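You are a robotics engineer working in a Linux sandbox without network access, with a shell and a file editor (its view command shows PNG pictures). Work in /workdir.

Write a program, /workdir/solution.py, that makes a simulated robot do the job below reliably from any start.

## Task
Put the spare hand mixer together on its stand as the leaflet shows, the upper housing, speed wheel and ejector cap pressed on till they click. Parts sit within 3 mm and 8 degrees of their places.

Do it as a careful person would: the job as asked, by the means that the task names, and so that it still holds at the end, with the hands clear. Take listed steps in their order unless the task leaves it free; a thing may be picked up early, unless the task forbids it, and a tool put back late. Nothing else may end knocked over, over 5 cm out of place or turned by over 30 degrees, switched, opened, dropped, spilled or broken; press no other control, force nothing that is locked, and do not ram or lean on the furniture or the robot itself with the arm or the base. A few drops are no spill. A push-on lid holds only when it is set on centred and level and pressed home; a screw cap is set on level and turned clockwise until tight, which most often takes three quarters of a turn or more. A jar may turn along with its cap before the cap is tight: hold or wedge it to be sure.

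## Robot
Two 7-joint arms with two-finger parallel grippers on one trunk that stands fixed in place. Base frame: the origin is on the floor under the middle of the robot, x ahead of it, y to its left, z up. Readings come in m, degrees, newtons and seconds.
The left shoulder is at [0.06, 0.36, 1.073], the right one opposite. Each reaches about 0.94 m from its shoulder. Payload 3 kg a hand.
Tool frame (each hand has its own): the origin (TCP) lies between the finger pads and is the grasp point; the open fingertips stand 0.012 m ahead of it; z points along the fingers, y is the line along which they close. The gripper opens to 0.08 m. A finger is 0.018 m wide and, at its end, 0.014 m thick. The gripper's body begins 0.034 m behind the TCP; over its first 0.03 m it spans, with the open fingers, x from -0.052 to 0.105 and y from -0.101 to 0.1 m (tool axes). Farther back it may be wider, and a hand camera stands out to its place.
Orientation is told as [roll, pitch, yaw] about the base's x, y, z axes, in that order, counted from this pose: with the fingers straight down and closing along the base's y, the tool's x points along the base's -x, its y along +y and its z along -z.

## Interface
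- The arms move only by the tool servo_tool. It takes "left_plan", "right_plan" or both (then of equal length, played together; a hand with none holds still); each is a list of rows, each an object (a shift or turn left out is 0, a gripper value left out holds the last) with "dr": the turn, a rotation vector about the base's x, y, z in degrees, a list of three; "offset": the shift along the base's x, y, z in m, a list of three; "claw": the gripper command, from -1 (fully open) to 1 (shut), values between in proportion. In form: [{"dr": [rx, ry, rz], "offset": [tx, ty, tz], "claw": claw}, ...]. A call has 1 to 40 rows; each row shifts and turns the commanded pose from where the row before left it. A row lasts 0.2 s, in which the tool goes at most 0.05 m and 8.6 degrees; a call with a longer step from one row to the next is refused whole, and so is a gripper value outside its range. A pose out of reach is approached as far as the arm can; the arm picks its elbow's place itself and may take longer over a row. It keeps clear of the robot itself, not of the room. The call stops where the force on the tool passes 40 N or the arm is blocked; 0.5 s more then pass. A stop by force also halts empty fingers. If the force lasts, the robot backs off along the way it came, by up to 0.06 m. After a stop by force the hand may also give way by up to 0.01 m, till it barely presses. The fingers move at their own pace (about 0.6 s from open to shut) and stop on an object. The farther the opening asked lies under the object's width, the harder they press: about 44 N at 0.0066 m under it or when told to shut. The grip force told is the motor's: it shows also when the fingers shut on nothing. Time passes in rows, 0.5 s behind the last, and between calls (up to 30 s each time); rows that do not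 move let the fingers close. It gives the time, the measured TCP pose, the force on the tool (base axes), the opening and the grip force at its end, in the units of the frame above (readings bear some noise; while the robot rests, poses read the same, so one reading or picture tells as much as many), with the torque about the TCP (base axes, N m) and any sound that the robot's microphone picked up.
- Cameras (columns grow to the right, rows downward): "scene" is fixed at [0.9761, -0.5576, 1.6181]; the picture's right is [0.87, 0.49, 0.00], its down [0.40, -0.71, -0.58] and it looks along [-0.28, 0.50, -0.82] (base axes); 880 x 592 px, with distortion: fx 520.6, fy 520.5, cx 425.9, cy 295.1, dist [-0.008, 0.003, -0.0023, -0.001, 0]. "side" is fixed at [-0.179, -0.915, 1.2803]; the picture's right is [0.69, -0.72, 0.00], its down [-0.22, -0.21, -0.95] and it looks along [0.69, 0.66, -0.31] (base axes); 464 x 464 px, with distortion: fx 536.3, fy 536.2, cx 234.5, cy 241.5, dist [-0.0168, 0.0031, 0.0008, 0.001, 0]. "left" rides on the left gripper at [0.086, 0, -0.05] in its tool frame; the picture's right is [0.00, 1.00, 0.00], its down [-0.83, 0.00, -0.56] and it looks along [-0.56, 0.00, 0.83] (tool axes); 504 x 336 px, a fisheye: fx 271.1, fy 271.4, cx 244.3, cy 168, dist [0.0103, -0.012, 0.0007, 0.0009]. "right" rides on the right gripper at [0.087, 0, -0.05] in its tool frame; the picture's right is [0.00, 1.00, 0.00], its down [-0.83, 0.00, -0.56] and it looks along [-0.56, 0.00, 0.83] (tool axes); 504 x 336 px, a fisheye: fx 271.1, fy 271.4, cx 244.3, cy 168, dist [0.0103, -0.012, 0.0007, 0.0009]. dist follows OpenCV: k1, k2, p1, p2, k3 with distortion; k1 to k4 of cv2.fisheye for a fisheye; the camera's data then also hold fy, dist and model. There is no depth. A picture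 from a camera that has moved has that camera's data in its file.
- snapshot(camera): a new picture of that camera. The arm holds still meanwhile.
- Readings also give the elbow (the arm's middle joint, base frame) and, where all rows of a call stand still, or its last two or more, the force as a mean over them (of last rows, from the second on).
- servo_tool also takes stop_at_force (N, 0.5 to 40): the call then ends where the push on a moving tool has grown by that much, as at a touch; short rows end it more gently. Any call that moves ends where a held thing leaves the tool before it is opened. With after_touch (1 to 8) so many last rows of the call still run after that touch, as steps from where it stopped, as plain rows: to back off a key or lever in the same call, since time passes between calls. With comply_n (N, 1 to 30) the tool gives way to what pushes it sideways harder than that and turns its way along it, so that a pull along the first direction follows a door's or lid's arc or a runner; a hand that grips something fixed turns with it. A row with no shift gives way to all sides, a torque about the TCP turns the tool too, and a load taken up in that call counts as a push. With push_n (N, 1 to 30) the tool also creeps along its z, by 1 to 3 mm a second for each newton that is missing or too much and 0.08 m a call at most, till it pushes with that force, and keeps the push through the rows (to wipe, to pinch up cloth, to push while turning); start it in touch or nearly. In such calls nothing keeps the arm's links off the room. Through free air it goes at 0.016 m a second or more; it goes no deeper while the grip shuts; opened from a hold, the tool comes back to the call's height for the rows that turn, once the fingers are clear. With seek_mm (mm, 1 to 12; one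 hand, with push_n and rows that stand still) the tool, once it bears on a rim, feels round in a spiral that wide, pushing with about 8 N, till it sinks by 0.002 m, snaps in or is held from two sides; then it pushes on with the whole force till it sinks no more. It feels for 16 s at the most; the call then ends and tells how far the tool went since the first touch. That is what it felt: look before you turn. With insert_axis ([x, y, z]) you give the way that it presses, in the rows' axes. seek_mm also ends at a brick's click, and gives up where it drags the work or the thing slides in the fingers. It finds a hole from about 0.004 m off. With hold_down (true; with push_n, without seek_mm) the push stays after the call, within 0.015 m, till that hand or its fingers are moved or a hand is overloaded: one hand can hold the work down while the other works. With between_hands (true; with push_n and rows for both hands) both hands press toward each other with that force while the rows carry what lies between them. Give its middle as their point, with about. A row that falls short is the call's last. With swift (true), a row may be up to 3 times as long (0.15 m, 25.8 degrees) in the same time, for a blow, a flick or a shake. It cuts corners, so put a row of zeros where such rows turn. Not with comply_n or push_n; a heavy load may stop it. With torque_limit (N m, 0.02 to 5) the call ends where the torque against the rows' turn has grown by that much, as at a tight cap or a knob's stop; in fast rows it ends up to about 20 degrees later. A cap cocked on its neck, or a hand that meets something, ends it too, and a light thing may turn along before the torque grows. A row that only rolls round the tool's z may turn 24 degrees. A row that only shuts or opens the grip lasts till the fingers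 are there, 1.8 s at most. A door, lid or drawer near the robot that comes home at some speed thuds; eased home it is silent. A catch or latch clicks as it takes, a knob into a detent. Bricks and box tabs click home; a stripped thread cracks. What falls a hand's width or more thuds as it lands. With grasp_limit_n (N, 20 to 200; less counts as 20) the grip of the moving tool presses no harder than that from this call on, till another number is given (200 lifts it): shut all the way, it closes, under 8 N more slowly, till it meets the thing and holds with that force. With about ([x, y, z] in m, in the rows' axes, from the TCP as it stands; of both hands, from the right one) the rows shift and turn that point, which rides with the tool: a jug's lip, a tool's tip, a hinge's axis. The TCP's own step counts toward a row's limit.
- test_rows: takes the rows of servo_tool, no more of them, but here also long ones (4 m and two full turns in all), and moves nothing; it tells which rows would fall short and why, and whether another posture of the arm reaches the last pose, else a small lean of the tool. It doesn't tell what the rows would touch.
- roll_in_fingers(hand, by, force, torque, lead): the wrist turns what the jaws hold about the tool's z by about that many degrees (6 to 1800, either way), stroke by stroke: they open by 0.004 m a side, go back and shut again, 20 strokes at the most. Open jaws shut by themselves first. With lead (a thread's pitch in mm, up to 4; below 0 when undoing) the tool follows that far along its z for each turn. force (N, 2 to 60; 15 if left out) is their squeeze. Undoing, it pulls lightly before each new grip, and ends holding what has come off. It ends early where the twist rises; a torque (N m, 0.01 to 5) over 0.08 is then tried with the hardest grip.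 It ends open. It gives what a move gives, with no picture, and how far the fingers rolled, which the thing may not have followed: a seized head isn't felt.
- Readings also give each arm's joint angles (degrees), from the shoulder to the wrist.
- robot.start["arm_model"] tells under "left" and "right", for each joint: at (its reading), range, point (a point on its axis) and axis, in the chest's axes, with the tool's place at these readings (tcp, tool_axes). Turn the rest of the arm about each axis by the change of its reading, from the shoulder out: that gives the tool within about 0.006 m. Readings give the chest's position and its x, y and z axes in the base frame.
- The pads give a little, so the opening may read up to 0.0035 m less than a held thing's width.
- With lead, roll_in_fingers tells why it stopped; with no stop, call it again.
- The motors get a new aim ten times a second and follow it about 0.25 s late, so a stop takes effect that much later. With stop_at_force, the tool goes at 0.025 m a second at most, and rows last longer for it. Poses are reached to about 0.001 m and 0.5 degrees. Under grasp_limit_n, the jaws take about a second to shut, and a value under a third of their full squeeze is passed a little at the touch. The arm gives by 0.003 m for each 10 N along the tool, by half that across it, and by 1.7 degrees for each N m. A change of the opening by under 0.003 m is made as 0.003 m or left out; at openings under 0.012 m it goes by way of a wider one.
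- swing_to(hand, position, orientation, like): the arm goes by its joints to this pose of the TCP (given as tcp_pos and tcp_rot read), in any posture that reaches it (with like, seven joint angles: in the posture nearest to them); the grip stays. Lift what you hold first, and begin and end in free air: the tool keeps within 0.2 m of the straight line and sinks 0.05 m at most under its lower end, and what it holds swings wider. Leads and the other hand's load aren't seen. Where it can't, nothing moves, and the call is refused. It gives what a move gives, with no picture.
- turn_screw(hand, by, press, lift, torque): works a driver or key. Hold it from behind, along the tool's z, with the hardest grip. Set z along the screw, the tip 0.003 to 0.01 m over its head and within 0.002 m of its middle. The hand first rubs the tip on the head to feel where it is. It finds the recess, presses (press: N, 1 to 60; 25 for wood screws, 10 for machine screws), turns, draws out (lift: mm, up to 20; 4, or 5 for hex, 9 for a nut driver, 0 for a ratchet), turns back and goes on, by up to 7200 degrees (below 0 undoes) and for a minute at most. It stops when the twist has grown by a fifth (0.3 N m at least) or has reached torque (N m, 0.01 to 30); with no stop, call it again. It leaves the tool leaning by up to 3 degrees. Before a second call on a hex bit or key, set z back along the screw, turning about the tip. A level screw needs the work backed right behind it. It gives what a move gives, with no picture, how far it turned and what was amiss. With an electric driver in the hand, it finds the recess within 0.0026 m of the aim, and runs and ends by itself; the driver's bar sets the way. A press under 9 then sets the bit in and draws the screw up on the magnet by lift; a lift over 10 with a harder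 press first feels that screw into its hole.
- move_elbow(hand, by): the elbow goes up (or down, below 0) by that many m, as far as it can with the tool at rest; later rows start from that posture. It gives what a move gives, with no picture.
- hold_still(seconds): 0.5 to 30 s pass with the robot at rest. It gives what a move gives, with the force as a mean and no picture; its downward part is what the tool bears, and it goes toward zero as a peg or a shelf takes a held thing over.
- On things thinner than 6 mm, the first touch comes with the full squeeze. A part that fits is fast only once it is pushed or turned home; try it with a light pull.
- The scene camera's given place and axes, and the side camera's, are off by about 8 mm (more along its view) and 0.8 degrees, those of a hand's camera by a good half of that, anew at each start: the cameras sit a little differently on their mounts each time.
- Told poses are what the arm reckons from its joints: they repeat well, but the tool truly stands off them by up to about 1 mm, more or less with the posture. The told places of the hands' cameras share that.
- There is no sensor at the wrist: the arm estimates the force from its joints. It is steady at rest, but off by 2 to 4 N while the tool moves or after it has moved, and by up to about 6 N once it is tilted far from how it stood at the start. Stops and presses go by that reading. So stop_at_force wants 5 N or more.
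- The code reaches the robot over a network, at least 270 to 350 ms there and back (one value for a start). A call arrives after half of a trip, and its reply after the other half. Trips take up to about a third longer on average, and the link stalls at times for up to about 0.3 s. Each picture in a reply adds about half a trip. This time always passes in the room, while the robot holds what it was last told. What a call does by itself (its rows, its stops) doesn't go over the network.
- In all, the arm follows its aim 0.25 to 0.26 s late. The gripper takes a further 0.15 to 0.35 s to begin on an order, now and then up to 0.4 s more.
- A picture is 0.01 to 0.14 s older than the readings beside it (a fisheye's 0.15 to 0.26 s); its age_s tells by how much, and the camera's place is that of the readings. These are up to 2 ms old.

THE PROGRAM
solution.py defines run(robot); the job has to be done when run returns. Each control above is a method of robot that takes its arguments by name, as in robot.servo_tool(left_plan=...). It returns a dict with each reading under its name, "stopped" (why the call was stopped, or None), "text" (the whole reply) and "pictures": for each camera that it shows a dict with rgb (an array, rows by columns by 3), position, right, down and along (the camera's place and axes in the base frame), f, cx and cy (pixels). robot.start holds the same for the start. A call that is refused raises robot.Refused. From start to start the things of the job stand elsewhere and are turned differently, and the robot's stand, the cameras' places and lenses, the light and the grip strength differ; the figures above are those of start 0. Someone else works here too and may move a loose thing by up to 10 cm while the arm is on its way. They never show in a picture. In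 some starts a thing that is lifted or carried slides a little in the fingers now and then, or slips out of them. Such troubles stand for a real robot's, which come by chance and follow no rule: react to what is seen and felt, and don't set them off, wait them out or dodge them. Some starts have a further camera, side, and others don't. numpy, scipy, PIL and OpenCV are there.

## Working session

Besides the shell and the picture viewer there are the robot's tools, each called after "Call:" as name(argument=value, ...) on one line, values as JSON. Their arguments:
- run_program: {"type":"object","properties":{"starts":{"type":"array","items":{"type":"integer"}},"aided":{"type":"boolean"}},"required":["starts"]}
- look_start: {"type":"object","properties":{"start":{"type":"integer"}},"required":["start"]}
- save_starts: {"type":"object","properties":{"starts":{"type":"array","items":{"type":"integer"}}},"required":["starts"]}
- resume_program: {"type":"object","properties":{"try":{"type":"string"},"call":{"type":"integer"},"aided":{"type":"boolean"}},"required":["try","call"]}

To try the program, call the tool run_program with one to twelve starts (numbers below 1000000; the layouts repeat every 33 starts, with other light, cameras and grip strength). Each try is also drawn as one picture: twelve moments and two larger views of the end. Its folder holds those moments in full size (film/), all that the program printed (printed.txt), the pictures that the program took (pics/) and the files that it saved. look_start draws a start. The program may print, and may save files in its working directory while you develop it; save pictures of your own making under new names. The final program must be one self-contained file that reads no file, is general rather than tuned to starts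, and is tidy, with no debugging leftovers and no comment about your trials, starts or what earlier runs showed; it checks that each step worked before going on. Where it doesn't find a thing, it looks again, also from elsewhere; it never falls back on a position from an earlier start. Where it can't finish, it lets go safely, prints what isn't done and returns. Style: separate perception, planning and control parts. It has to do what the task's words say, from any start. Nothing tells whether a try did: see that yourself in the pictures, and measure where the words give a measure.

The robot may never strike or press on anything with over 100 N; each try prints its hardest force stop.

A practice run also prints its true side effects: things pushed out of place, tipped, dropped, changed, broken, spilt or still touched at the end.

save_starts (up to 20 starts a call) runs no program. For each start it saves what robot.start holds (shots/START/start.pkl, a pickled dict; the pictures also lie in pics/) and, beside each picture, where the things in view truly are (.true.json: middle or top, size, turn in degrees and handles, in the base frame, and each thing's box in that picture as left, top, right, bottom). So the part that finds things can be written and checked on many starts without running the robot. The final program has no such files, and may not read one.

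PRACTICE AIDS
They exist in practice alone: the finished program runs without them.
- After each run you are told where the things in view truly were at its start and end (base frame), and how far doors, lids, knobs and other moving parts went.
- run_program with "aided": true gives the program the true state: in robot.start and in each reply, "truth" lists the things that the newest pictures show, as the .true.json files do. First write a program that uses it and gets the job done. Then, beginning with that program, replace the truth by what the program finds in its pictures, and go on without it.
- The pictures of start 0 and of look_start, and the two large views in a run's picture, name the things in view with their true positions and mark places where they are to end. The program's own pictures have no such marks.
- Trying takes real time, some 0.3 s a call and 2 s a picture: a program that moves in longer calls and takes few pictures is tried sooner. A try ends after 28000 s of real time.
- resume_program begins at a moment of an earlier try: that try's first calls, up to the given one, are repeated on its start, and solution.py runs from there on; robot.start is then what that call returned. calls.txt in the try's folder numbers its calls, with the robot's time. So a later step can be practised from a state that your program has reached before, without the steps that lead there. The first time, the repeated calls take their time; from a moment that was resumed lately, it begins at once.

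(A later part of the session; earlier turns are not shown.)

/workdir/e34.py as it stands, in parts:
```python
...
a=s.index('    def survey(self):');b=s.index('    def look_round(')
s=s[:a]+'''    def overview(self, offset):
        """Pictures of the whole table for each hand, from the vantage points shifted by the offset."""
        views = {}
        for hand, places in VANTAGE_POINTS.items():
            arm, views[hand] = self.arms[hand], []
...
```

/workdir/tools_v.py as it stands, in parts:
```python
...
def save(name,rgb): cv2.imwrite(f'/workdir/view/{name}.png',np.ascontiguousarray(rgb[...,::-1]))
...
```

Call:
run_program(starts=[445,446,447,448,449,450,451,454,456,457,458,459])

```text
start 445: the program ran to its end; ended at 1018 s after 388 calls; force stops 0; side effects: none; picture: runs/040_start445/film.png
truly, at the start (base frame, m): lower mixer housing middle [0.677, 0.183, 0.757], turned -99.0 degrees; worm wheel middle [0.802, 0.248, 0.77], turned -78.0 degrees; brush holder middle [0.72, -0.274, 0.758], turned -103.0 degrees; spare beater middle [0.868, 0.308, 0.819], turned -78.0 degrees; worm wheel middle [0.815, 0.189, 0.77], turned -78.0 degrees; brush holder middle [0.601, -0.331, 0.758], turned -78.0 degrees; spare beater middle [0.885, 0.23, 0.819], turned -78.0 degrees; mixer motor middle [0.624, -0.121, 0.758], turned -96.0 degrees; speed switch middle [0.657, -0.332, 0.759], turned -60.0 degrees; ejector yoke middle [0.594, -0.224, 0.752], turned -88.0 degrees; ejector spring middle [0.79, 0.301, 0.756], turned -78.0 degrees; upper mixer housing middle [0.853, -0.35, 0.791], turned -110.0 degrees; speed wheel middle [0.594, -0.284, 0.747], turned -95.0 degrees; ejector cap middle [0.645, -0.404, 0.749], turned -112.0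 degrees; drying board middle [0.846, 0.232, 0.756], turned -78.0 degrees; mixer stand middle [0.764, -0.106, 0.763], turned -90.0 degrees
truly, at the end (base frame, m): lower mixer housing middle [0.765, -0.09, 0.777], turned -90.0 degrees; worm wheel middle [0.748, -0.04, 0.788], turned -73.0 degrees; brush holder middle [0.784, -0.124, 0.782], turned -90.0 degrees; spare beater middle [0.792, -0.208, 0.831], turned -180.0 degrees; worm wheel middle [0.783, -0.04, 0.788], turned -89.0 degrees; brush holder middle [0.746, -0.123, 0.782], turned -88.0 degrees; spare beater middle [0.736, -0.207, 0.831], turned 90.0 degrees; mixer motor middle [0.765, -0.086, 0.782], turned -90.0 degrees; speed switch middle [0.765, -0.164, 0.783], turned -89.0 degrees; ejector yoke middle [0.766, -0.04, 0.81], turned -90.0 degrees; upper mixer housing middle [0.765, -0.09, 0.84], turned -90.0 degrees; speed wheel middle [0.765, -0.07, 0.889], turned -4.0 degrees; ejector cap middle [0.765, -0.034, 0.891], turned 57.0 degrees
Setback: the beater has slipped out.
Done: the mixer is assembled.

start 446: the program ran to its end; ended at 1084 s after 390 calls; force stops 0; side effects: none; picture: runs/040_start446/film.png
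truly, at the start (base frame, m): lower mixer housing middle [0.648, 0.178, 0.757], turned -72.0 degrees; worm wheel middle [0.758, 0.28, 0.77], turned -90.0 degrees; brush holder middle [0.666, -0.181, 0.758], turned -70.0 degrees; spare beater middle [0.835, 0.325, 0.819], turned -90.0 degrees; worm wheel middle [0.757, 0.22, 0.77], turned -90.0 degrees; brush holder middle [0.667, -0.315, 0.758], turned -56.0 degrees; spare beater middle [0.834, 0.245, 0.819], turned -90.0 degrees; mixer motor middle [0.641, -0.049, 0.758], turned -91.0 degrees; speed switch middle [0.662, -0.422, 0.759], turned -81.0 degrees; ejector yoke middle [0.622, -0.263, 0.752], turned -98.0 degrees; ejector spring middle [0.758, 0.335, 0.756], turned -90.0 degrees; upper mixer housing middle [0.866, -0.376, 0.791], turned -90.0 degrees; speed wheel middle [0.595, -0.185, 0.747], turned -129.0 degrees; ejector cap middle [0.789, -0.389, 0.749], turned -57.0 degrees; mixer stand middle [0.764, -0.106, 0.763], turned -90.0 degrees; drying board middle [0.797, 0.255, 0.756], turned -90.0 degrees
truly, at the end (base frame, m): lower mixer housing middle [0.765, -0.089, 0.777], turned -90.0 degrees; worm wheel middle [0.782, -0.039, 0.788], turned -115.0 degrees; brush holder middle [0.745, -0.123, 0.782], turned -90.0 degrees; spare beater middle [0.737, -0.208, 0.831], turned -180.0 degrees; worm wheel middle [0.747, -0.039, 0.788], turned -94.0 degrees; brush holder middle [0.785, -0.123, 0.782], turned -90.0 degrees; spare beater middle [0.793, -0.208, 0.831], turned 180.0 degrees; mixer motor middle [0.764, -0.086, 0.782], turned -90.0 degrees; speed switch middle [0.765, -0.163, 0.783], turned -90.0 degrees; ejector yoke middle [0.765, -0.039, 0.81], turned -90.0 degrees; ejector spring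 middle [0.765, -0.039, 0.815], turned -87.0 degrees; upper mixer housing middle [0.765, -0.089, 0.84], turned -90.0 degrees; speed wheel middle [0.764, -0.069, 0.889], turned -36.0 degrees; ejector cap middle [0.764, -0.033, 0.891], turned 38.0 degrees
Setback: the upper housing is not where it was.
Done: the mixer is assembled.

start 447: the program ran to its end; ended at 1291 s after 461 calls; force stops 0; side effects: none; picture: runs/040_start447/film.png
truly, at the start (base frame, m): lower mixer housing middle [0.634, 0.193, 0.757], turned -104.0 degrees; worm wheel middle [0.796, 0.233, 0.77], turned -78.0 degrees; brush holder middle [0.647, -0.296, 0.758], turned -96.0 degrees; spare beater middle [0.862, 0.293, 0.819], turned -78.0 degrees; worm wheel middle [0.809, 0.174, 0.77], turned -78.0 degrees; brush holder middle [0.6, -0.26, 0.758], turned -109.0 degrees; spare beater middle [0.879, 0.215, 0.819], turned -78.0 degrees; mixer motor middle [0.629, -0.002, 0.758], turned -98.0 degrees; speed switch middle [0.738, -0.504, 0.759], turned -76.0 degrees; ejector yoke middle [0.629, -0.172, 0.752], turned -129.0 degrees; ejector spring middle [0.785, 0.287, 0.756], turned -78.0 degrees; upper mixer housing middle [0.817, -0.38, 0.791], turned -83.0 degrees; speed wheel middle [0.731, -0.268, 0.747], turned -93.0 degrees; ejector cap middle [0.721, -0.393, 0.749], turned -92.0 degrees; mixer stand middle [0.764, -0.106, 0.763], turned -90.0 degrees; drying board middle [0.841, 0.217, 0.756], turned -78.0 degrees
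truly, at the end (base frame, m): lower mixer housing middle [0.765, -0.09, 0.777], turned -90.0 degrees; worm wheel middle [0.748, -0.04, 0.788], turned -76.0 degrees; brush holder middle [0.785, -0.124, 0.782], turned -90.0 degrees; spare beater middle [0.793, -0.208, 0.831], turned -178.0 degrees; worm wheel middle [0.783, -0.04, 0.788], turned -106.0 degrees; brush holder middle [0.745, -0.123, 0.782], turned -90.0 degrees; spare beater middle [0.737, -0.208, 0.831], turned -90.0 degrees; mixer motor middle [0.766, -0.087, 0.782], turned -90.0 degrees; speed switch middle [0.765, -0.164, 0.783], turned -89.0 degrees; ejector yoke middle [0.766, -0.041, 0.81], turned -90.0 degrees; upper mixer housing middle [0.765, -0.09, 0.84], turned -90.0 degrees; speed wheel middle [0.765, -0.07, 0.889], turned -67.0 degrees; ejector cap middle [0.765, -0.034, 0.891], turned 72.0 degrees
Setback: the lower housing has slipped out.
Setback: the motor has slipped out.
Setback: the beater has slipped out.
Done: the mixer is assembled.

start 448: the program ran to its end; ended at 814 s after 322 calls; force stops 0; side effects: none; picture: runs/040_start448/film.png
truly, at the start (base frame, m): lower mixer housing middle [0.665, 0.171, 0.757], turned -79.0 degrees; worm wheel middle [0.812, 0.23, 0.77], turned -77.0 degrees; brush holder middle [0.616, -0.314, 0.758], turned -60.0 degrees; spare beater middle [0.876, 0.292, 0.819], turned -77.0 degrees; worm wheel middle [0.826, 0.172, 0.77], turned -77.0 degrees; brush holder middle [0.631, -0.262, 0.758], turned -118.0 degrees; spare beater middle [0.895, 0.214, 0.819], turned -77.0 degrees; mixer motor middle [0.619, -0.031, 0.758], turned -89.0 degrees; speed switch middle [0.663, -0.332, 0.759], turned -96.0 degrees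; ejector yoke middle [0.607, -0.146, 0.752], turned -94.0 degrees; ejector spring middle [0.799, 0.284, 0.756], turned -77.0 degrees; upper mixer housing middle [0.831, -0.386, 0.791], turned -94.0 degrees; speed wheel middle [0.692, -0.285, 0.747], turned -62.0 degrees; ejector cap middle [0.646, -0.4, 0.749], turned -95.0 degrees; mixer stand middle [0.764, -0.106, 0.763], turned -90.0 degrees
truly, at the end (base frame, m): lower mixer housing middle [0.764, -0.09, 0.777], turned -89.0 degrees; worm wheel middle [0.781, -0.039, 0.788], turned -108.0 degrees; brush holder middle [0.784, -0.123, 0.782], turned -90.0 degrees; spare beater middle [0.793, -0.208, 0.831], turned -95.0 degrees; worm wheel middle [0.746, -0.04, 0.788], turned -92.0 degrees; brush holder middle [0.745, -0.124, 0.782], turned -90.0 degrees; spare beater middle [0.737, -0.208, 0.831], turned -180.0 degrees; mixer motor middle [0.764, -0.087, 0.782], turned -89.0 degrees; speed switch middle [0.765, -0.163, 0.783], turned -89.0 degrees; ejector yoke middle [0.763, -0.04, 0.81], turned -89.0 degrees; ejector spring middle [0.763, -0.04, 0.815], turned -137.0 degrees; upper mixer housing middle [0.764, -0.09, 0.84], turned -89.0 degrees; speed wheel middle [0.764, -0.07, 0.889], turned 12.0 degrees; ejector cap middle [0.763, -0.034, 0.891], turned 69.0 degrees
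Done: the mixer is assembled.

start 449: the program ran to its end; ended at 1542 s after 560 calls; force stops 0; side effects: none; picture: runs/040_start449/film.png
truly, at the start (base frame, m): lower mixer housing middle [0.622, 0.193, 0.757], turned -83.0 degrees; worm wheel middle [0.809, 0.238, 0.77], turned -91.0 degrees; brush holder middle [0.688, -0.275, 0.758], turned -108.0 degrees; spare beater middle [0.887, 0.281, 0.819], turned -91.0 degrees; worm wheel middle [0.807, 0.178, 0.77], turned -91.0 degrees; brush holder middle [0.616, -0.359, 0.758], turned -68.0 degrees; spare beater middle [0.885, 0.201, 0.819], turned -91.0 degrees; mixer motor middle [0.603, -0.097, 0.758], turned -81.0 degrees; speed switch middle [0.691, -0.476, 0.759], turned -88.0 degrees; ejector yoke middle [0.643, -0.196, 0.752], turned -105.0 degrees; ejector spring middle [0.81, 0.293, 0.756], turned -91.0 degrees; upper mixer housing middle [0.834, -0.356, 0.791], turned -119.0 degrees; speed wheel middle [0.664, -0.33, 0.747], turned -121.0 degrees; ejector cap middle [0.602, -0.323, 0.749], turned -126.0 degrees; mixer stand middle [0.764, -0.106, 0.763], turned -90.0 degrees
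truly, at the end (base frame, m): lower mixer housing middle [0.765, -0.089, 0.777], turned -90.0 degrees; worm wheel middle [0.782, -0.039, 0.788], turned -128.0 degrees; brush holder middle [0.784, -0.122, 0.782], turned -89.0 degrees; spare beater middle [0.736, -0.207, 0.831], turned 91.0 degrees; worm wheel middle [0.747, -0.039, 0.788], turned -106.0 degrees; brush holder middle [0.746, -0.122, 0.782], turned -90.0 degrees; spare beater middle [0.792, -0.208, 0.831], turned 91.0 degrees; mixer motor middle [0.764, -0.086, 0.782], turned -90.0 degrees; speed switch middle [0.765, -0.163, 0.783], turned -91.0 degrees; ejector yoke middle [0.764, -0.039, 0.81], turned -90.0 degrees; upper mixer housing middle [0.765, -0.089, 0.84], turned -90.0 degrees; speed wheel middle [0.765, -0.069, 0.889], turned -31.0 degrees; ejector cap middle [0.765, -0.033, 0.891], turned 36.0 degrees
Setback: the worm wheel meets something over its place.
Setback: the worm wheel has slipped out.
Setback: the beater has slipped out.
Setback: the beater does not go home.
Done: the mixer is assembled.

start 450: the program ran to its end; ended at 948 s after 367 calls; force stops 0; side effects: none; picture: runs/040_start450/film.png
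truly, at the start (base frame, m): lower mixer housing middle [0.628, 0.155, 0.757], turned -101.0 degrees; worm wheel middle [0.814, 0.216, 0.77], turned -83.0 degrees; brush holder middle [0.68, -0.301, 0.758], turned -110.0 degrees; spare beater middle [0.885, 0.27, 0.819], turned -83.0 degrees; worm wheel middle [0.821, 0.157, 0.77], turned -83.0 degrees; brush holder middle [0.625, -0.293, 0.758], turned -85.0 degrees; spare beater middle [0.895, 0.191, 0.819], turned -83.0 degrees; mixer motor middle [0.61, -0.026, 0.758], turned -71.0 degrees; speed switch middle [0.701, -0.354, 0.759], turned -91.0 degrees; ejector yoke middle [0.65, -0.137, 0.752], turned -68.0 degrees; ejector spring middle [0.807, 0.271, 0.756], turned -83.0 degrees; upper mixer housing middle [0.826, -0.413, 0.791], turned -110.0 degrees; speed wheel middle [0.677, -0.198, 0.747], turned -92.0 degrees; ejector cap middle [0.655, -0.385, 0.749], turned -113.0 degrees; mixer stand middle [0.764, -0.106, 0.763], turned -90.0 degrees
truly, at the end (base frame, m): lower mixer housing middle [0.764, -0.09, 0.777], turned -90.0 degrees; worm wheel middle [0.746, -0.04, 0.788], turned -81.0 degrees; brush holder middle [0.784, -0.124, 0.782], turned -90.0 degrees; spare beater middle [0.736, -0.208, 0.831], turned -179.0 degrees; worm wheel middle [0.781, -0.04, 0.788], turned -52.0 degrees; brush holder middle [0.745, -0.124, 0.782], turned -90.0 degrees; spare beater middle [0.792, -0.208, 0.831], turned -179.0 degrees; mixer motor middle [0.764, -0.087, 0.782], turned -90.0 degrees; speed switch middle [0.764, -0.164, 0.783], turned -91.0 degrees; ejector yoke middle [0.764, -0.04, 0.81], turned -90.0 degrees; upper mixer housing middle [0.764, -0.09, 0.84], turned -90.0 degrees; speed wheel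 middle [0.764, -0.07, 0.889], turned -16.0 degrees; ejector cap middle [0.764, -0.034, 0.891], turned 63.0 degrees
Setback: the lower housing is not where it was.
Done: the mixer is assembled.

start 451: the program ran to its end; ended at 906 s after 351 calls; force stops 0; side effects: none; picture: runs/040_start451/film.png
truly, at the start (base frame, m): lower mixer housing middle [0.622, 0.17, 0.757], turned -81.0 degrees; worm wheel middle [0.759, 0.19, 0.77], turned -89.0 degrees; brush holder middle [0.644, -0.285, 0.758], turned -121.0 degrees; spare beater middle [0.835, 0.237, 0.819], turned -89.0 degrees; worm wheel middle [0.76, 0.13, 0.77], turned -89.0 degrees; brush holder middle [0.608, -0.284, 0.758], turned -71.0 degrees; spare beater middle [0.837, 0.157, 0.819], turned -89.0 degrees; mixer motor middle [0.634, -0.036, 0.758], turned -111.0 degrees; speed switch middle [0.653, -0.481, 0.759], turned -107.0 degrees; ejector yoke middle [0.617, -0.237, 0.752], turned -58.0 degrees; ejector spring middle [0.758, 0.245, 0.756], turned -89.0 degrees; upper mixer housing middle [0.828, -0.399, 0.791], turned -79.0 degrees; speed wheel middle [0.74, -0.337, 0.747], turned -86.0 degrees; ejector cap middle [0.746, -0.268, 0.749], turned -53.0 degrees; mixer stand middle [0.764, -0.106, 0.763], turned -90.0 degrees; drying board middle [0.8, 0.166, 0.756], turned -89.0 degrees
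truly, at the end (base frame, m): lower mixer housing middle [0.765, -0.089, 0.777], turned -90.0 degrees; worm wheel middle [0.782, -0.039, 0.788], turned -118.0 degrees; brush holder middle [0.784, -0.122, 0.782], turned -90.0 degrees; spare beater middle [0.792, -0.208, 0.831], turned -91.0 degrees; worm wheel middle [0.748, -0.039, 0.788], turned -101.0 degrees; brush holder middle [0.745, -0.123, 0.782], turned -90.0 degrees; spare beater middle [0.737, -0.208, 0.831], turned 180.0 degrees; mixer motor middle [0.765, -0.086, 0.782], turned -89.0 degrees; speed switch middle [0.765, -0.164, 0.783], turned -90.0 degrees; ejector yoke middle [0.765, -0.04, 0.81], turned -90.0 degrees; upper mixer housing middle [0.765, -0.089, 0.84], turned -90.0 degrees; speed wheel middle [0.765, -0.069, 0.889], turned 3.0 degrees; ejector cap middle [0.765, -0.033, 0.891], turned -49.0 degrees
Setback: the lower housing is not where it was.
Done: the mixer is assembled.

start 454: the program ran to its end; ended at 1044 s after 398 calls; force stops 0; side effects: none; picture: runs/040_start454/film.png
truly, at the start (base frame, m): lower mixer housing middle [0.615, 0.11, 0.757], turned -94.0 degrees; worm wheel middle [0.766, 0.225, 0.77], turned -83.0 degrees; brush holder middle [0.676, -0.215, 0.758], turned -85.0 degrees; spare beater middle [0.837, 0.279, 0.819], turned -83.0 degrees; worm wheel middle [0.773, 0.165, 0.77], turned -83.0 degrees; brush holder middle [0.733, -0.353, 0.758], turned -83.0 degrees; spare beater middle [0.846, 0.199, 0.819], turned -83.0 degrees; mixer motor middle [0.647, -0.105, 0.758], turned -82.0 degrees; speed switch middle [0.653, -0.435, 0.759], turned -64.0 degrees; ejector yoke middle [0.596, -0.216, 0.752], turned -96.0 degrees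; ejector spring middle [0.759, 0.279, 0.756], turned -83.0 degrees; upper mixer housing middle [0.908, -0.395, 0.791], turned -128.0 degrees; speed wheel middle [0.703, -0.287, 0.747], turned -118.0 degrees; ejector cap middle [0.782, -0.399, 0.749], turned -72.0 degrees; drying board middle [0.808, 0.205, 0.756], turned -83.0 degrees; mixer stand middle [0.764, -0.106, 0.763], turned -90.0 degrees
truly, at the end (base frame, m): lower mixer housing middle [0.764, -0.089, 0.777], turned -90.0 degrees; worm wheel middle [0.747, -0.039, 0.788], turned -82.0 degrees; brush holder middle [0.745, -0.123, 0.782], turned -90.0 degrees; spare beater middle [0.792, -0.208, 0.831], turned 2.0 degrees; worm wheel middle [0.782, -0.039, 0.788], turned -109.0 degrees; brush holder middle [0.784, -0.123, 0.782], turned -90.0 degrees; spare beater middle [0.736, -0.208, 0.831], turned -180.0 degrees; mixer motor middle [0.765, -0.086, 0.782], turned -90.0 degrees; speed switch middle [0.764, -0.163, 0.783], turned -90.0 degrees; ejector yoke middle [0.765, -0.04, 0.81], turned -90.0 degrees; ejector spring middle [0.765, -0.039, 0.815], turned -132.0 degrees; upper mixer housing middle [0.764, -0.089, 0.84], turned -90.0 degrees; speed wheel middle [0.764, -0.069, 0.889], turned -45.0 degrees; ejector cap middle [0.764, -0.033, 0.891], turned 58.0 degrees
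Setback: the beater has slipped out.
Done: the mixer is assembled.

start 456: the program ran to its end; ended at 985 s after 373 calls; force stops 0; side effects: none; picture: runs/040_start456/film.png
truly, at the start (base frame, m): lower mixer housing middle [0.652, 0.142, 0.757], turned -74.0 degrees; worm wheel middle [0.831, 0.218, 0.77], turned -84.0 degrees; brush holder middle [0.684, -0.33, 0.758], turned -114.0 degrees; spare beater middle [0.903, 0.271, 0.819], turned -84.0 degrees; worm wheel middle [0.838, 0.158, 0.77], turned -84.0 degrees; brush holder middle [0.682, -0.28, 0.758], turned -62.0 degrees; spare beater middle [0.911, 0.191, 0.819], turned -84.0 degrees; mixer motor middle [0.63, -0.127, 0.758], turned -89.0 degrees; speed switch middle [0.642, -0.453, 0.759], turned -77.0 degrees; ejector yoke middle [0.636, -0.225, 0.752], turned -97.0 degrees; ejector spring middle [0.825, 0.272, 0.756], turned -84.0 degrees; upper mixer housing middle [0.809, -0.395, 0.791], turned -100.0 degrees; speed wheel middle [0.719, -0.332, 0.747], turned -90.0 degrees; ejector cap middle [0.591, -0.341, 0.749], turned -110.0 degrees; mixer stand middle [0.764, -0.106, 0.763], turned -90.0 degrees
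truly, at the end (base frame, m): lower mixer housing middle [0.764, -0.089, 0.777], turned -90.0 degrees; worm wheel middle [0.747, -0.039, 0.788], turned -94.0 degrees; brush holder middle [0.745, -0.123, 0.782], turned -90.0 degrees; spare beater middle [0.792, -0.208, 0.831], turned -89.0 degrees; worm wheel middle [0.781, -0.039, 0.788], turned -67.0 degrees; brush holder middle [0.784, -0.123, 0.782], turned -90.0 degrees; spare beater middle [0.736, -0.208, 0.831], turned 179.0 degrees; mixer motor middle [0.764, -0.086, 0.782], turned -90.0 degrees; speed switch middle [0.765, -0.163, 0.783], turned -89.0 degrees; ejector yoke middle [0.764, -0.039, 0.81], turned -90.0 degrees; ejector spring middle [0.764, -0.039, 0.815], turned -128.0 degrees; upper mixer housing middle [0.764, -0.089, 0.84], turned -90.0 degrees; speed wheel middle [0.764, -0.069, 0.889], turned -26.0 degrees; ejector cap middle [0.764, -0.033, 0.891], turned 55.0 degrees
Setback: the beater has slipped out.
Done: the mixer is assembled.

start 457: the program ran to its end; ended at 898 s after 359 calls; force stops 0; side effects: none; picture: runs/040_start457/film.png
truly, at the start (base frame, m): lower mixer housing middle [0.7, 0.165, 0.757], turned -91.0 degrees; worm wheel middle [0.828, 0.268, 0.77], turned -92.0 degrees; brush holder middle [0.606, -0.299, 0.758], turned -67.0 degrees; spare beater middle [0.907, 0.309, 0.819], turned -92.0 degrees; worm wheel middle [0.825, 0.208, 0.77], turned -92.0 degrees; brush holder middle [0.69, -0.343, 0.758], turned -88.0 degrees; spare beater middle [0.904, 0.229, 0.819], turned -92.0 degrees; mixer motor middle [0.64, -0.111, 0.758], turned -106.0 degrees; speed switch middle [0.644, -0.333, 0.759], turned -86.0 degrees; ejector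 yoke middle [0.636, -0.215, 0.752], turned -111.0 degrees; ejector spring middle [0.83, 0.322, 0.756], turned -92.0 degrees; upper mixer housing middle [0.802, -0.429, 0.791], turned -84.0 degrees; speed wheel middle [0.697, -0.273, 0.747], turned -99.0 degrees; ejector cap middle [0.663, -0.416, 0.749], turned -116.0 degrees; drying board middle [0.867, 0.241, 0.756], turned -92.0 degrees; mixer stand middle [0.764, -0.106, 0.763], turned -90.0 degrees
truly, at the end (base frame, m): lower mixer housing middle [0.765, -0.09, 0.777], turned -90.0 degrees; worm wheel middle [0.747, -0.04, 0.788], turned -98.0 degrees; brush holder middle [0.785, -0.123, 0.782], turned -90.0 degrees; spare beater middle [0.793, -0.208, 0.831], turned -177.0 degrees; worm wheel middle [0.782, -0.04, 0.788], turned -69.0 degrees; brush holder middle [0.746, -0.123, 0.782], turned -90.0 degrees; spare beater middle [0.736, -0.208, 0.831], turned 180.0 degrees; mixer motor middle [0.765, -0.087, 0.782], turned -90.0 degrees; speed switch middle [0.765, -0.164, 0.783], turned -89.0 degrees; ejector yoke middle [0.764, -0.039, 0.81], turned -89.0 degrees; ejector spring middle [0.764, -0.04, 0.815], turned -122.0 degrees; upper mixer housing middle [0.765, -0.09, 0.84], turned -90.0 degrees; speed wheel middle [0.765, -0.07, 0.889], turned -32.0 degrees; ejector cap middle [0.764, -0.034, 0.891], turned 49.0 degrees
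Setback: the ejector yoke is not where it was.
Done: the mixer is assembled.

start 458: the program ran to its end; ended at 907 s after 341 calls; force stops 0; side effects: none; picture: runs/040_start458/film.png
truly, at the start (base frame, m): lower mixer housing middle [0.631, 0.18, 0.757], turned -97.0 degrees; worm wheel middle [0.79, 0.204, 0.77], turned -68.0 degrees; brush holder middle [0.654, -0.166, 0.758], turned -106.0 degrees; spare beater middle [0.845, 0.274, 0.819], turned -68.0 degrees; worm wheel middle [0.812, 0.148, 0.77], turned -68.0 degrees; brush holder middle [0.644, -0.389, 0.758], turned -96.0 degrees; spare beater middle [0.875, 0.2, 0.819], turned -68.0 degrees; mixer motor middle [0.628, -0.009, 0.758], turned -98.0 degrees; speed switch middle [0.691, -0.351, 0.759], turned -59.0 degrees; ejector yoke middle [0.653, -0.254, 0.752], turned -114.0 degrees; ejector spring middle [0.77, 0.255, 0.756], turned -68.0 degrees; upper mixer housing middle [0.863, -0.371, 0.791], turned -82.0 degrees; speed wheel middle [0.761, -0.324, 0.747], turned -78.0 degrees; ejector cap middle [0.764, -0.367, 0.749], turned -58.0 degrees; mixer stand middle [0.764, -0.106, 0.763], turned -90.0 degrees
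truly, at the end (base frame, m): lower mixer housing middle [0.765, -0.09, 0.777], turned -90.0 degrees; worm wheel middle [0.748, -0.04, 0.788], turned -82.0 degrees; brush holder middle [0.745, -0.123, 0.782], turned -90.0 degrees; spare beater middle [0.792, -0.208, 0.831], turned -92.0 degrees; worm wheel middle [0.783, -0.04, 0.788], turned -65.0 degrees; brush holder middle [0.784, -0.124, 0.782], turned -90.0 degrees; spare beater middle [0.737, -0.208, 0.831], turned 180.0 degrees; mixer motor middle [0.765, -0.087, 0.782], turned -90.0 degrees; speed switch middle [0.765, -0.164, 0.783], turned -89.0 degrees; ejector yoke middle [0.766, -0.04, 0.81], turned -90.0 degrees; upper mixer housing middle [0.765, -0.09, 0.84], turned -90.0 degrees; speed wheel middle [0.765, -0.07, 0.889], turned -32.0 degrees; ejector cap middle [0.765, -0.034, 0.891], turned 58.0 degrees
Setback: the upper housing has slipped out.
Done: the mixer is assembled.

start 459: the program ran to its end; ended at 847 s after 352 calls; force stops 0; side effects: none; picture: runs/040_start459/film.png
truly, at the start (base frame, m): lower mixer housing middle [0.662, 0.135, 0.757], turned -87.0 degrees; worm wheel middle [0.787, 0.208, 0.77], turned -102.0 degrees; brush holder middle [0.708, -0.261, 0.758], turned -78.0 degrees; spare beater middle [0.872, 0.237, 0.819], turned -102.0 degrees; worm wheel middle [0.775, 0.149, 0.77], turned -102.0 degrees; brush holder middle [0.635, -0.384, 0.758], turned -98.0 degrees; spare beater middle [0.856, 0.158, 0.819], turned -102.0 degrees; mixer motor middle [0.599, -0.098, 0.758], turned -100.0 degrees; speed switch middle [0.703, -0.478, 0.759], turned -105.0 degrees; ejector yoke middle [0.606, -0.213, 0.752], turned -104.0 degrees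; ejector spring middle [0.798, 0.262, 0.756], turned -102.0 degrees; upper mixer housing middle [0.809, -0.39, 0.791], turned -83.0 degrees; speed wheel middle [0.683, -0.316, 0.747], turned -112.0 degrees; ejector cap middle [0.625, -0.291, 0.749], turned -62.0 degrees; mixer stand middle [0.764, -0.106, 0.763], turned -90.0 degrees; drying board middle [0.822, 0.176, 0.756], turned -102.0 degrees
truly, at the end (base frame, m): lower mixer housing middle [0.765, -0.089, 0.777], turned -90.0 degrees; worm wheel middle [0.783, -0.039, 0.788], turned -55.0 degrees; brush holder middle [0.745, -0.123, 0.782], turned -90.0 degrees; spare beater middle [0.792, -0.208, 0.831], turned 180.0 degrees; worm wheel middle [0.748, -0.039, 0.788], turned -100.0 degrees; brush holder middle [0.785, -0.123, 0.782], turned -90.0 degrees; spare beater middle [0.736, -0.208, 0.831], turned 179.0 degrees; mixer motor middle [0.765, -0.086, 0.782], turned -90.0 degrees; speed switch middle [0.765, -0.163, 0.783], turned -91.0 degrees; ejector yoke middle [0.765, -0.039, 0.81], turned -90.0 degrees; upper mixer housing middle [0.765, -0.089, 0.84], turned -90.0 degrees; speed wheel middle [0.765, -0.069, 0.889], turned -14.0 degrees; ejector cap middle [0.765, -0.033, 0.891], turned 124.0 degrees
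Done: the mixer is assembled.
```

```bash
cd /workdir && export OMP_NUM_THREADS=1 OPENBLAS_NUM_THREADS=1 && cat springs.py && python springs.py 040; ls runs/040_start449 runs/040_start449/pics | head -20; grep -n "heard" runs/040_start449/calls.txt | head
```

```text
import sys,glob,json,numpy as np,cv2
from PIL import Image
def proj(j,p):
    R=np.array([j['right'],j['down'],j['along']]);l=R@(np.array(p)/1000-j['position']);r=np.hypot(*l[:2]);a=np.arctan2(r,l[2])
    return l[:2]/r*a*j['f']+[j['cx'],j['cy']],np.linalg.norm(l)*1000
def crop(f,j,p,r,k):
    (x,y),d=proj(j,p);R=int(r*j['f']/d);x,y=int(x),int(y)
    if not(20<x<484 and 20<y<316): return None,d
    im=np.pad(np.array(Image.open(f).convert('RGB')),((300,300),(300,300),(0,0)))[y+300-R:y+300+R,x+300-R:x+300+R]
    return cv2.resize(im,(k,k),interpolation=cv2.INTER_CUBIC),d
if __name__=='__main__':
  tiles=[]
  for run in sorted(glob.glob(f'runs/{sys.argv[1]}_start*')):
    last=None
    for f in sorted(glob.glob(run+'/pics/*t.png'),key=lambda f:int(f.split('/')[-1].split('_')[0])):
        j=json.load(open(f[:-3]+'json'));im,d=crop(f,j,(765,-39,812),32,210)
        if im is None or not 150<d<200: continue
        a=im.astype(float)+4;blue=(np.log(a[...,2]/a[...,0])>.6)&(np.log(a[...,2]/a[...,1])>.25)
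        if blue[50:160,50:160].mean()>.12: last=im,f
    im=np.clip(255*(last[0]/255.)**.7,0,255).astype(np.uint8)[::-1,::-1].copy();cv2.putText(im,run[-3:]+':'+last[1].split('/')[-1][:3],(2,14),0,.5,(255,255,0),1);tiles.append(im)
  tiles+=[tiles[0]*0]*(-len(tiles)%6)
  Image.fromarray(np.vstack([np.hstack(tiles[i:i+6]) for i in range(0,len(tiles),6)])).save('view/a.png')
runs/040_start449:
calls.txt
film
film.png
pics
printed.txt
solution.py

runs/040_start449/pics:
000_left.json
000_left.png
000_right.json
000_right.png
000_scene.json
000_scene.png
000_side.json
000_side.png
002_left.json
002_left.png
005_left.json
```

View /workdir/view/a.png

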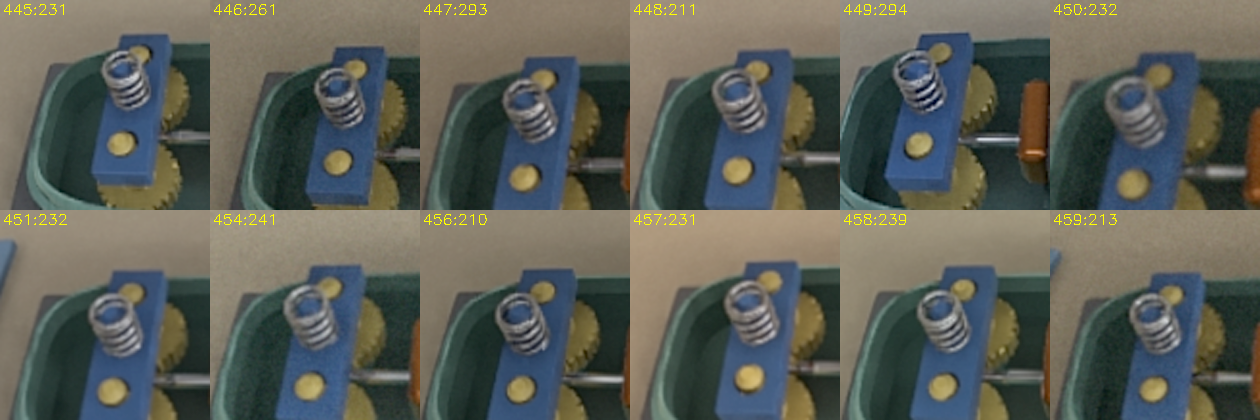

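```bash
cd /workdir && cat runs/040_start449/printed.txt; grep -n -i "stop\|left the tool" runs/040_start449/calls.txt | cut -c1-170 | head -40; head -5 runs/040_start449/calls.txt | cut -c1-200
```

```text
Setback: the worm wheel meets something over its place.
Setback: the worm wheel has slipped out.
Setback: the beater has slipped out.
Setback: the beater does not go home.
Done: the mixer is assembled.
1 5.0 s servo_tool
2 5.3 s snapshot
3 9.1 s servo_tool
4 9.5 s snapshot
5 15.7 s servo_tool
```

View /workdir/runs/040_start449/film.png

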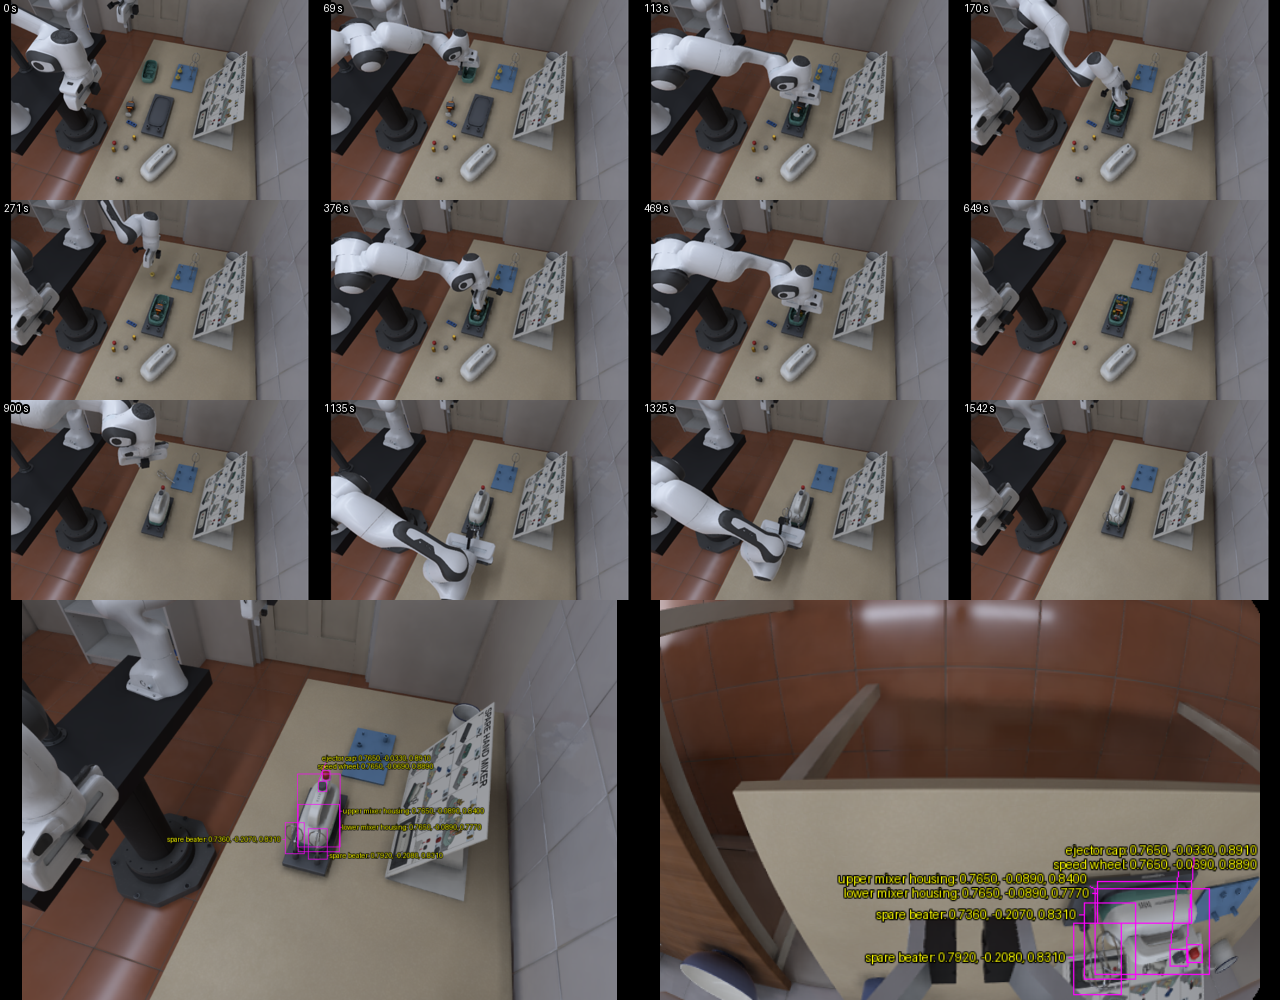

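```bash
cd /workdir && awk '$2>1080 && /snapshot/{printf "%s:%s ",$1,$2}' runs/040_start449/calls.txt; echo; ls runs/040_start449/pics/*.png | tail -32 | xargs -n1 basename | tr '\n' ' '
```

```text
387:1084.9 390:1096.5 393:1108.4 403:1137.1 412:1157.0 421:1173.6 424:1191.5 432:1212.0 435:1223.4 445:1250.5 501:1350.7 509:1380.4 511:1388.8 514:1400.1 517:1422.2 521:1428.8 525:1442.2 528:1454.1 539:1484.8 548:1505.8 556:1521.3 559:1534.7 
398_left.png 402_right.png 405_left.png 411_left.png 414_left.png 421_left.png 423_left.png 425_left.png 428_right.png 432_left.png 436_left.png 439_left.png 442_right.png 453_right.png 462_right.png 471_right.png 474_left.png 483_left.png 486_right.png 496_right.png 554_right.png 562_left.png 564_left.png 568_left.png 571_left.png 575_left.png 579_left.png 582_right.png 594_right.png 603_right.png 611_right.png 614_right.png 
```

```bash
cd /workdir && python -c "
from PIL import Image
import numpy as np
n=['474_left','483_left','486_right','496_right','554_right','562_left','582_right','594_right','603_right']
I=[np.array(Image.open(f'runs/040_start449/pics/{k}.png').convert('RGB')) for k in n]
Image.fromarray(np.vstack([np.hstack(I[i:i+3]) for i in (0,3,6)])).save('view/a.png')"
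```

```text
(no output)
```

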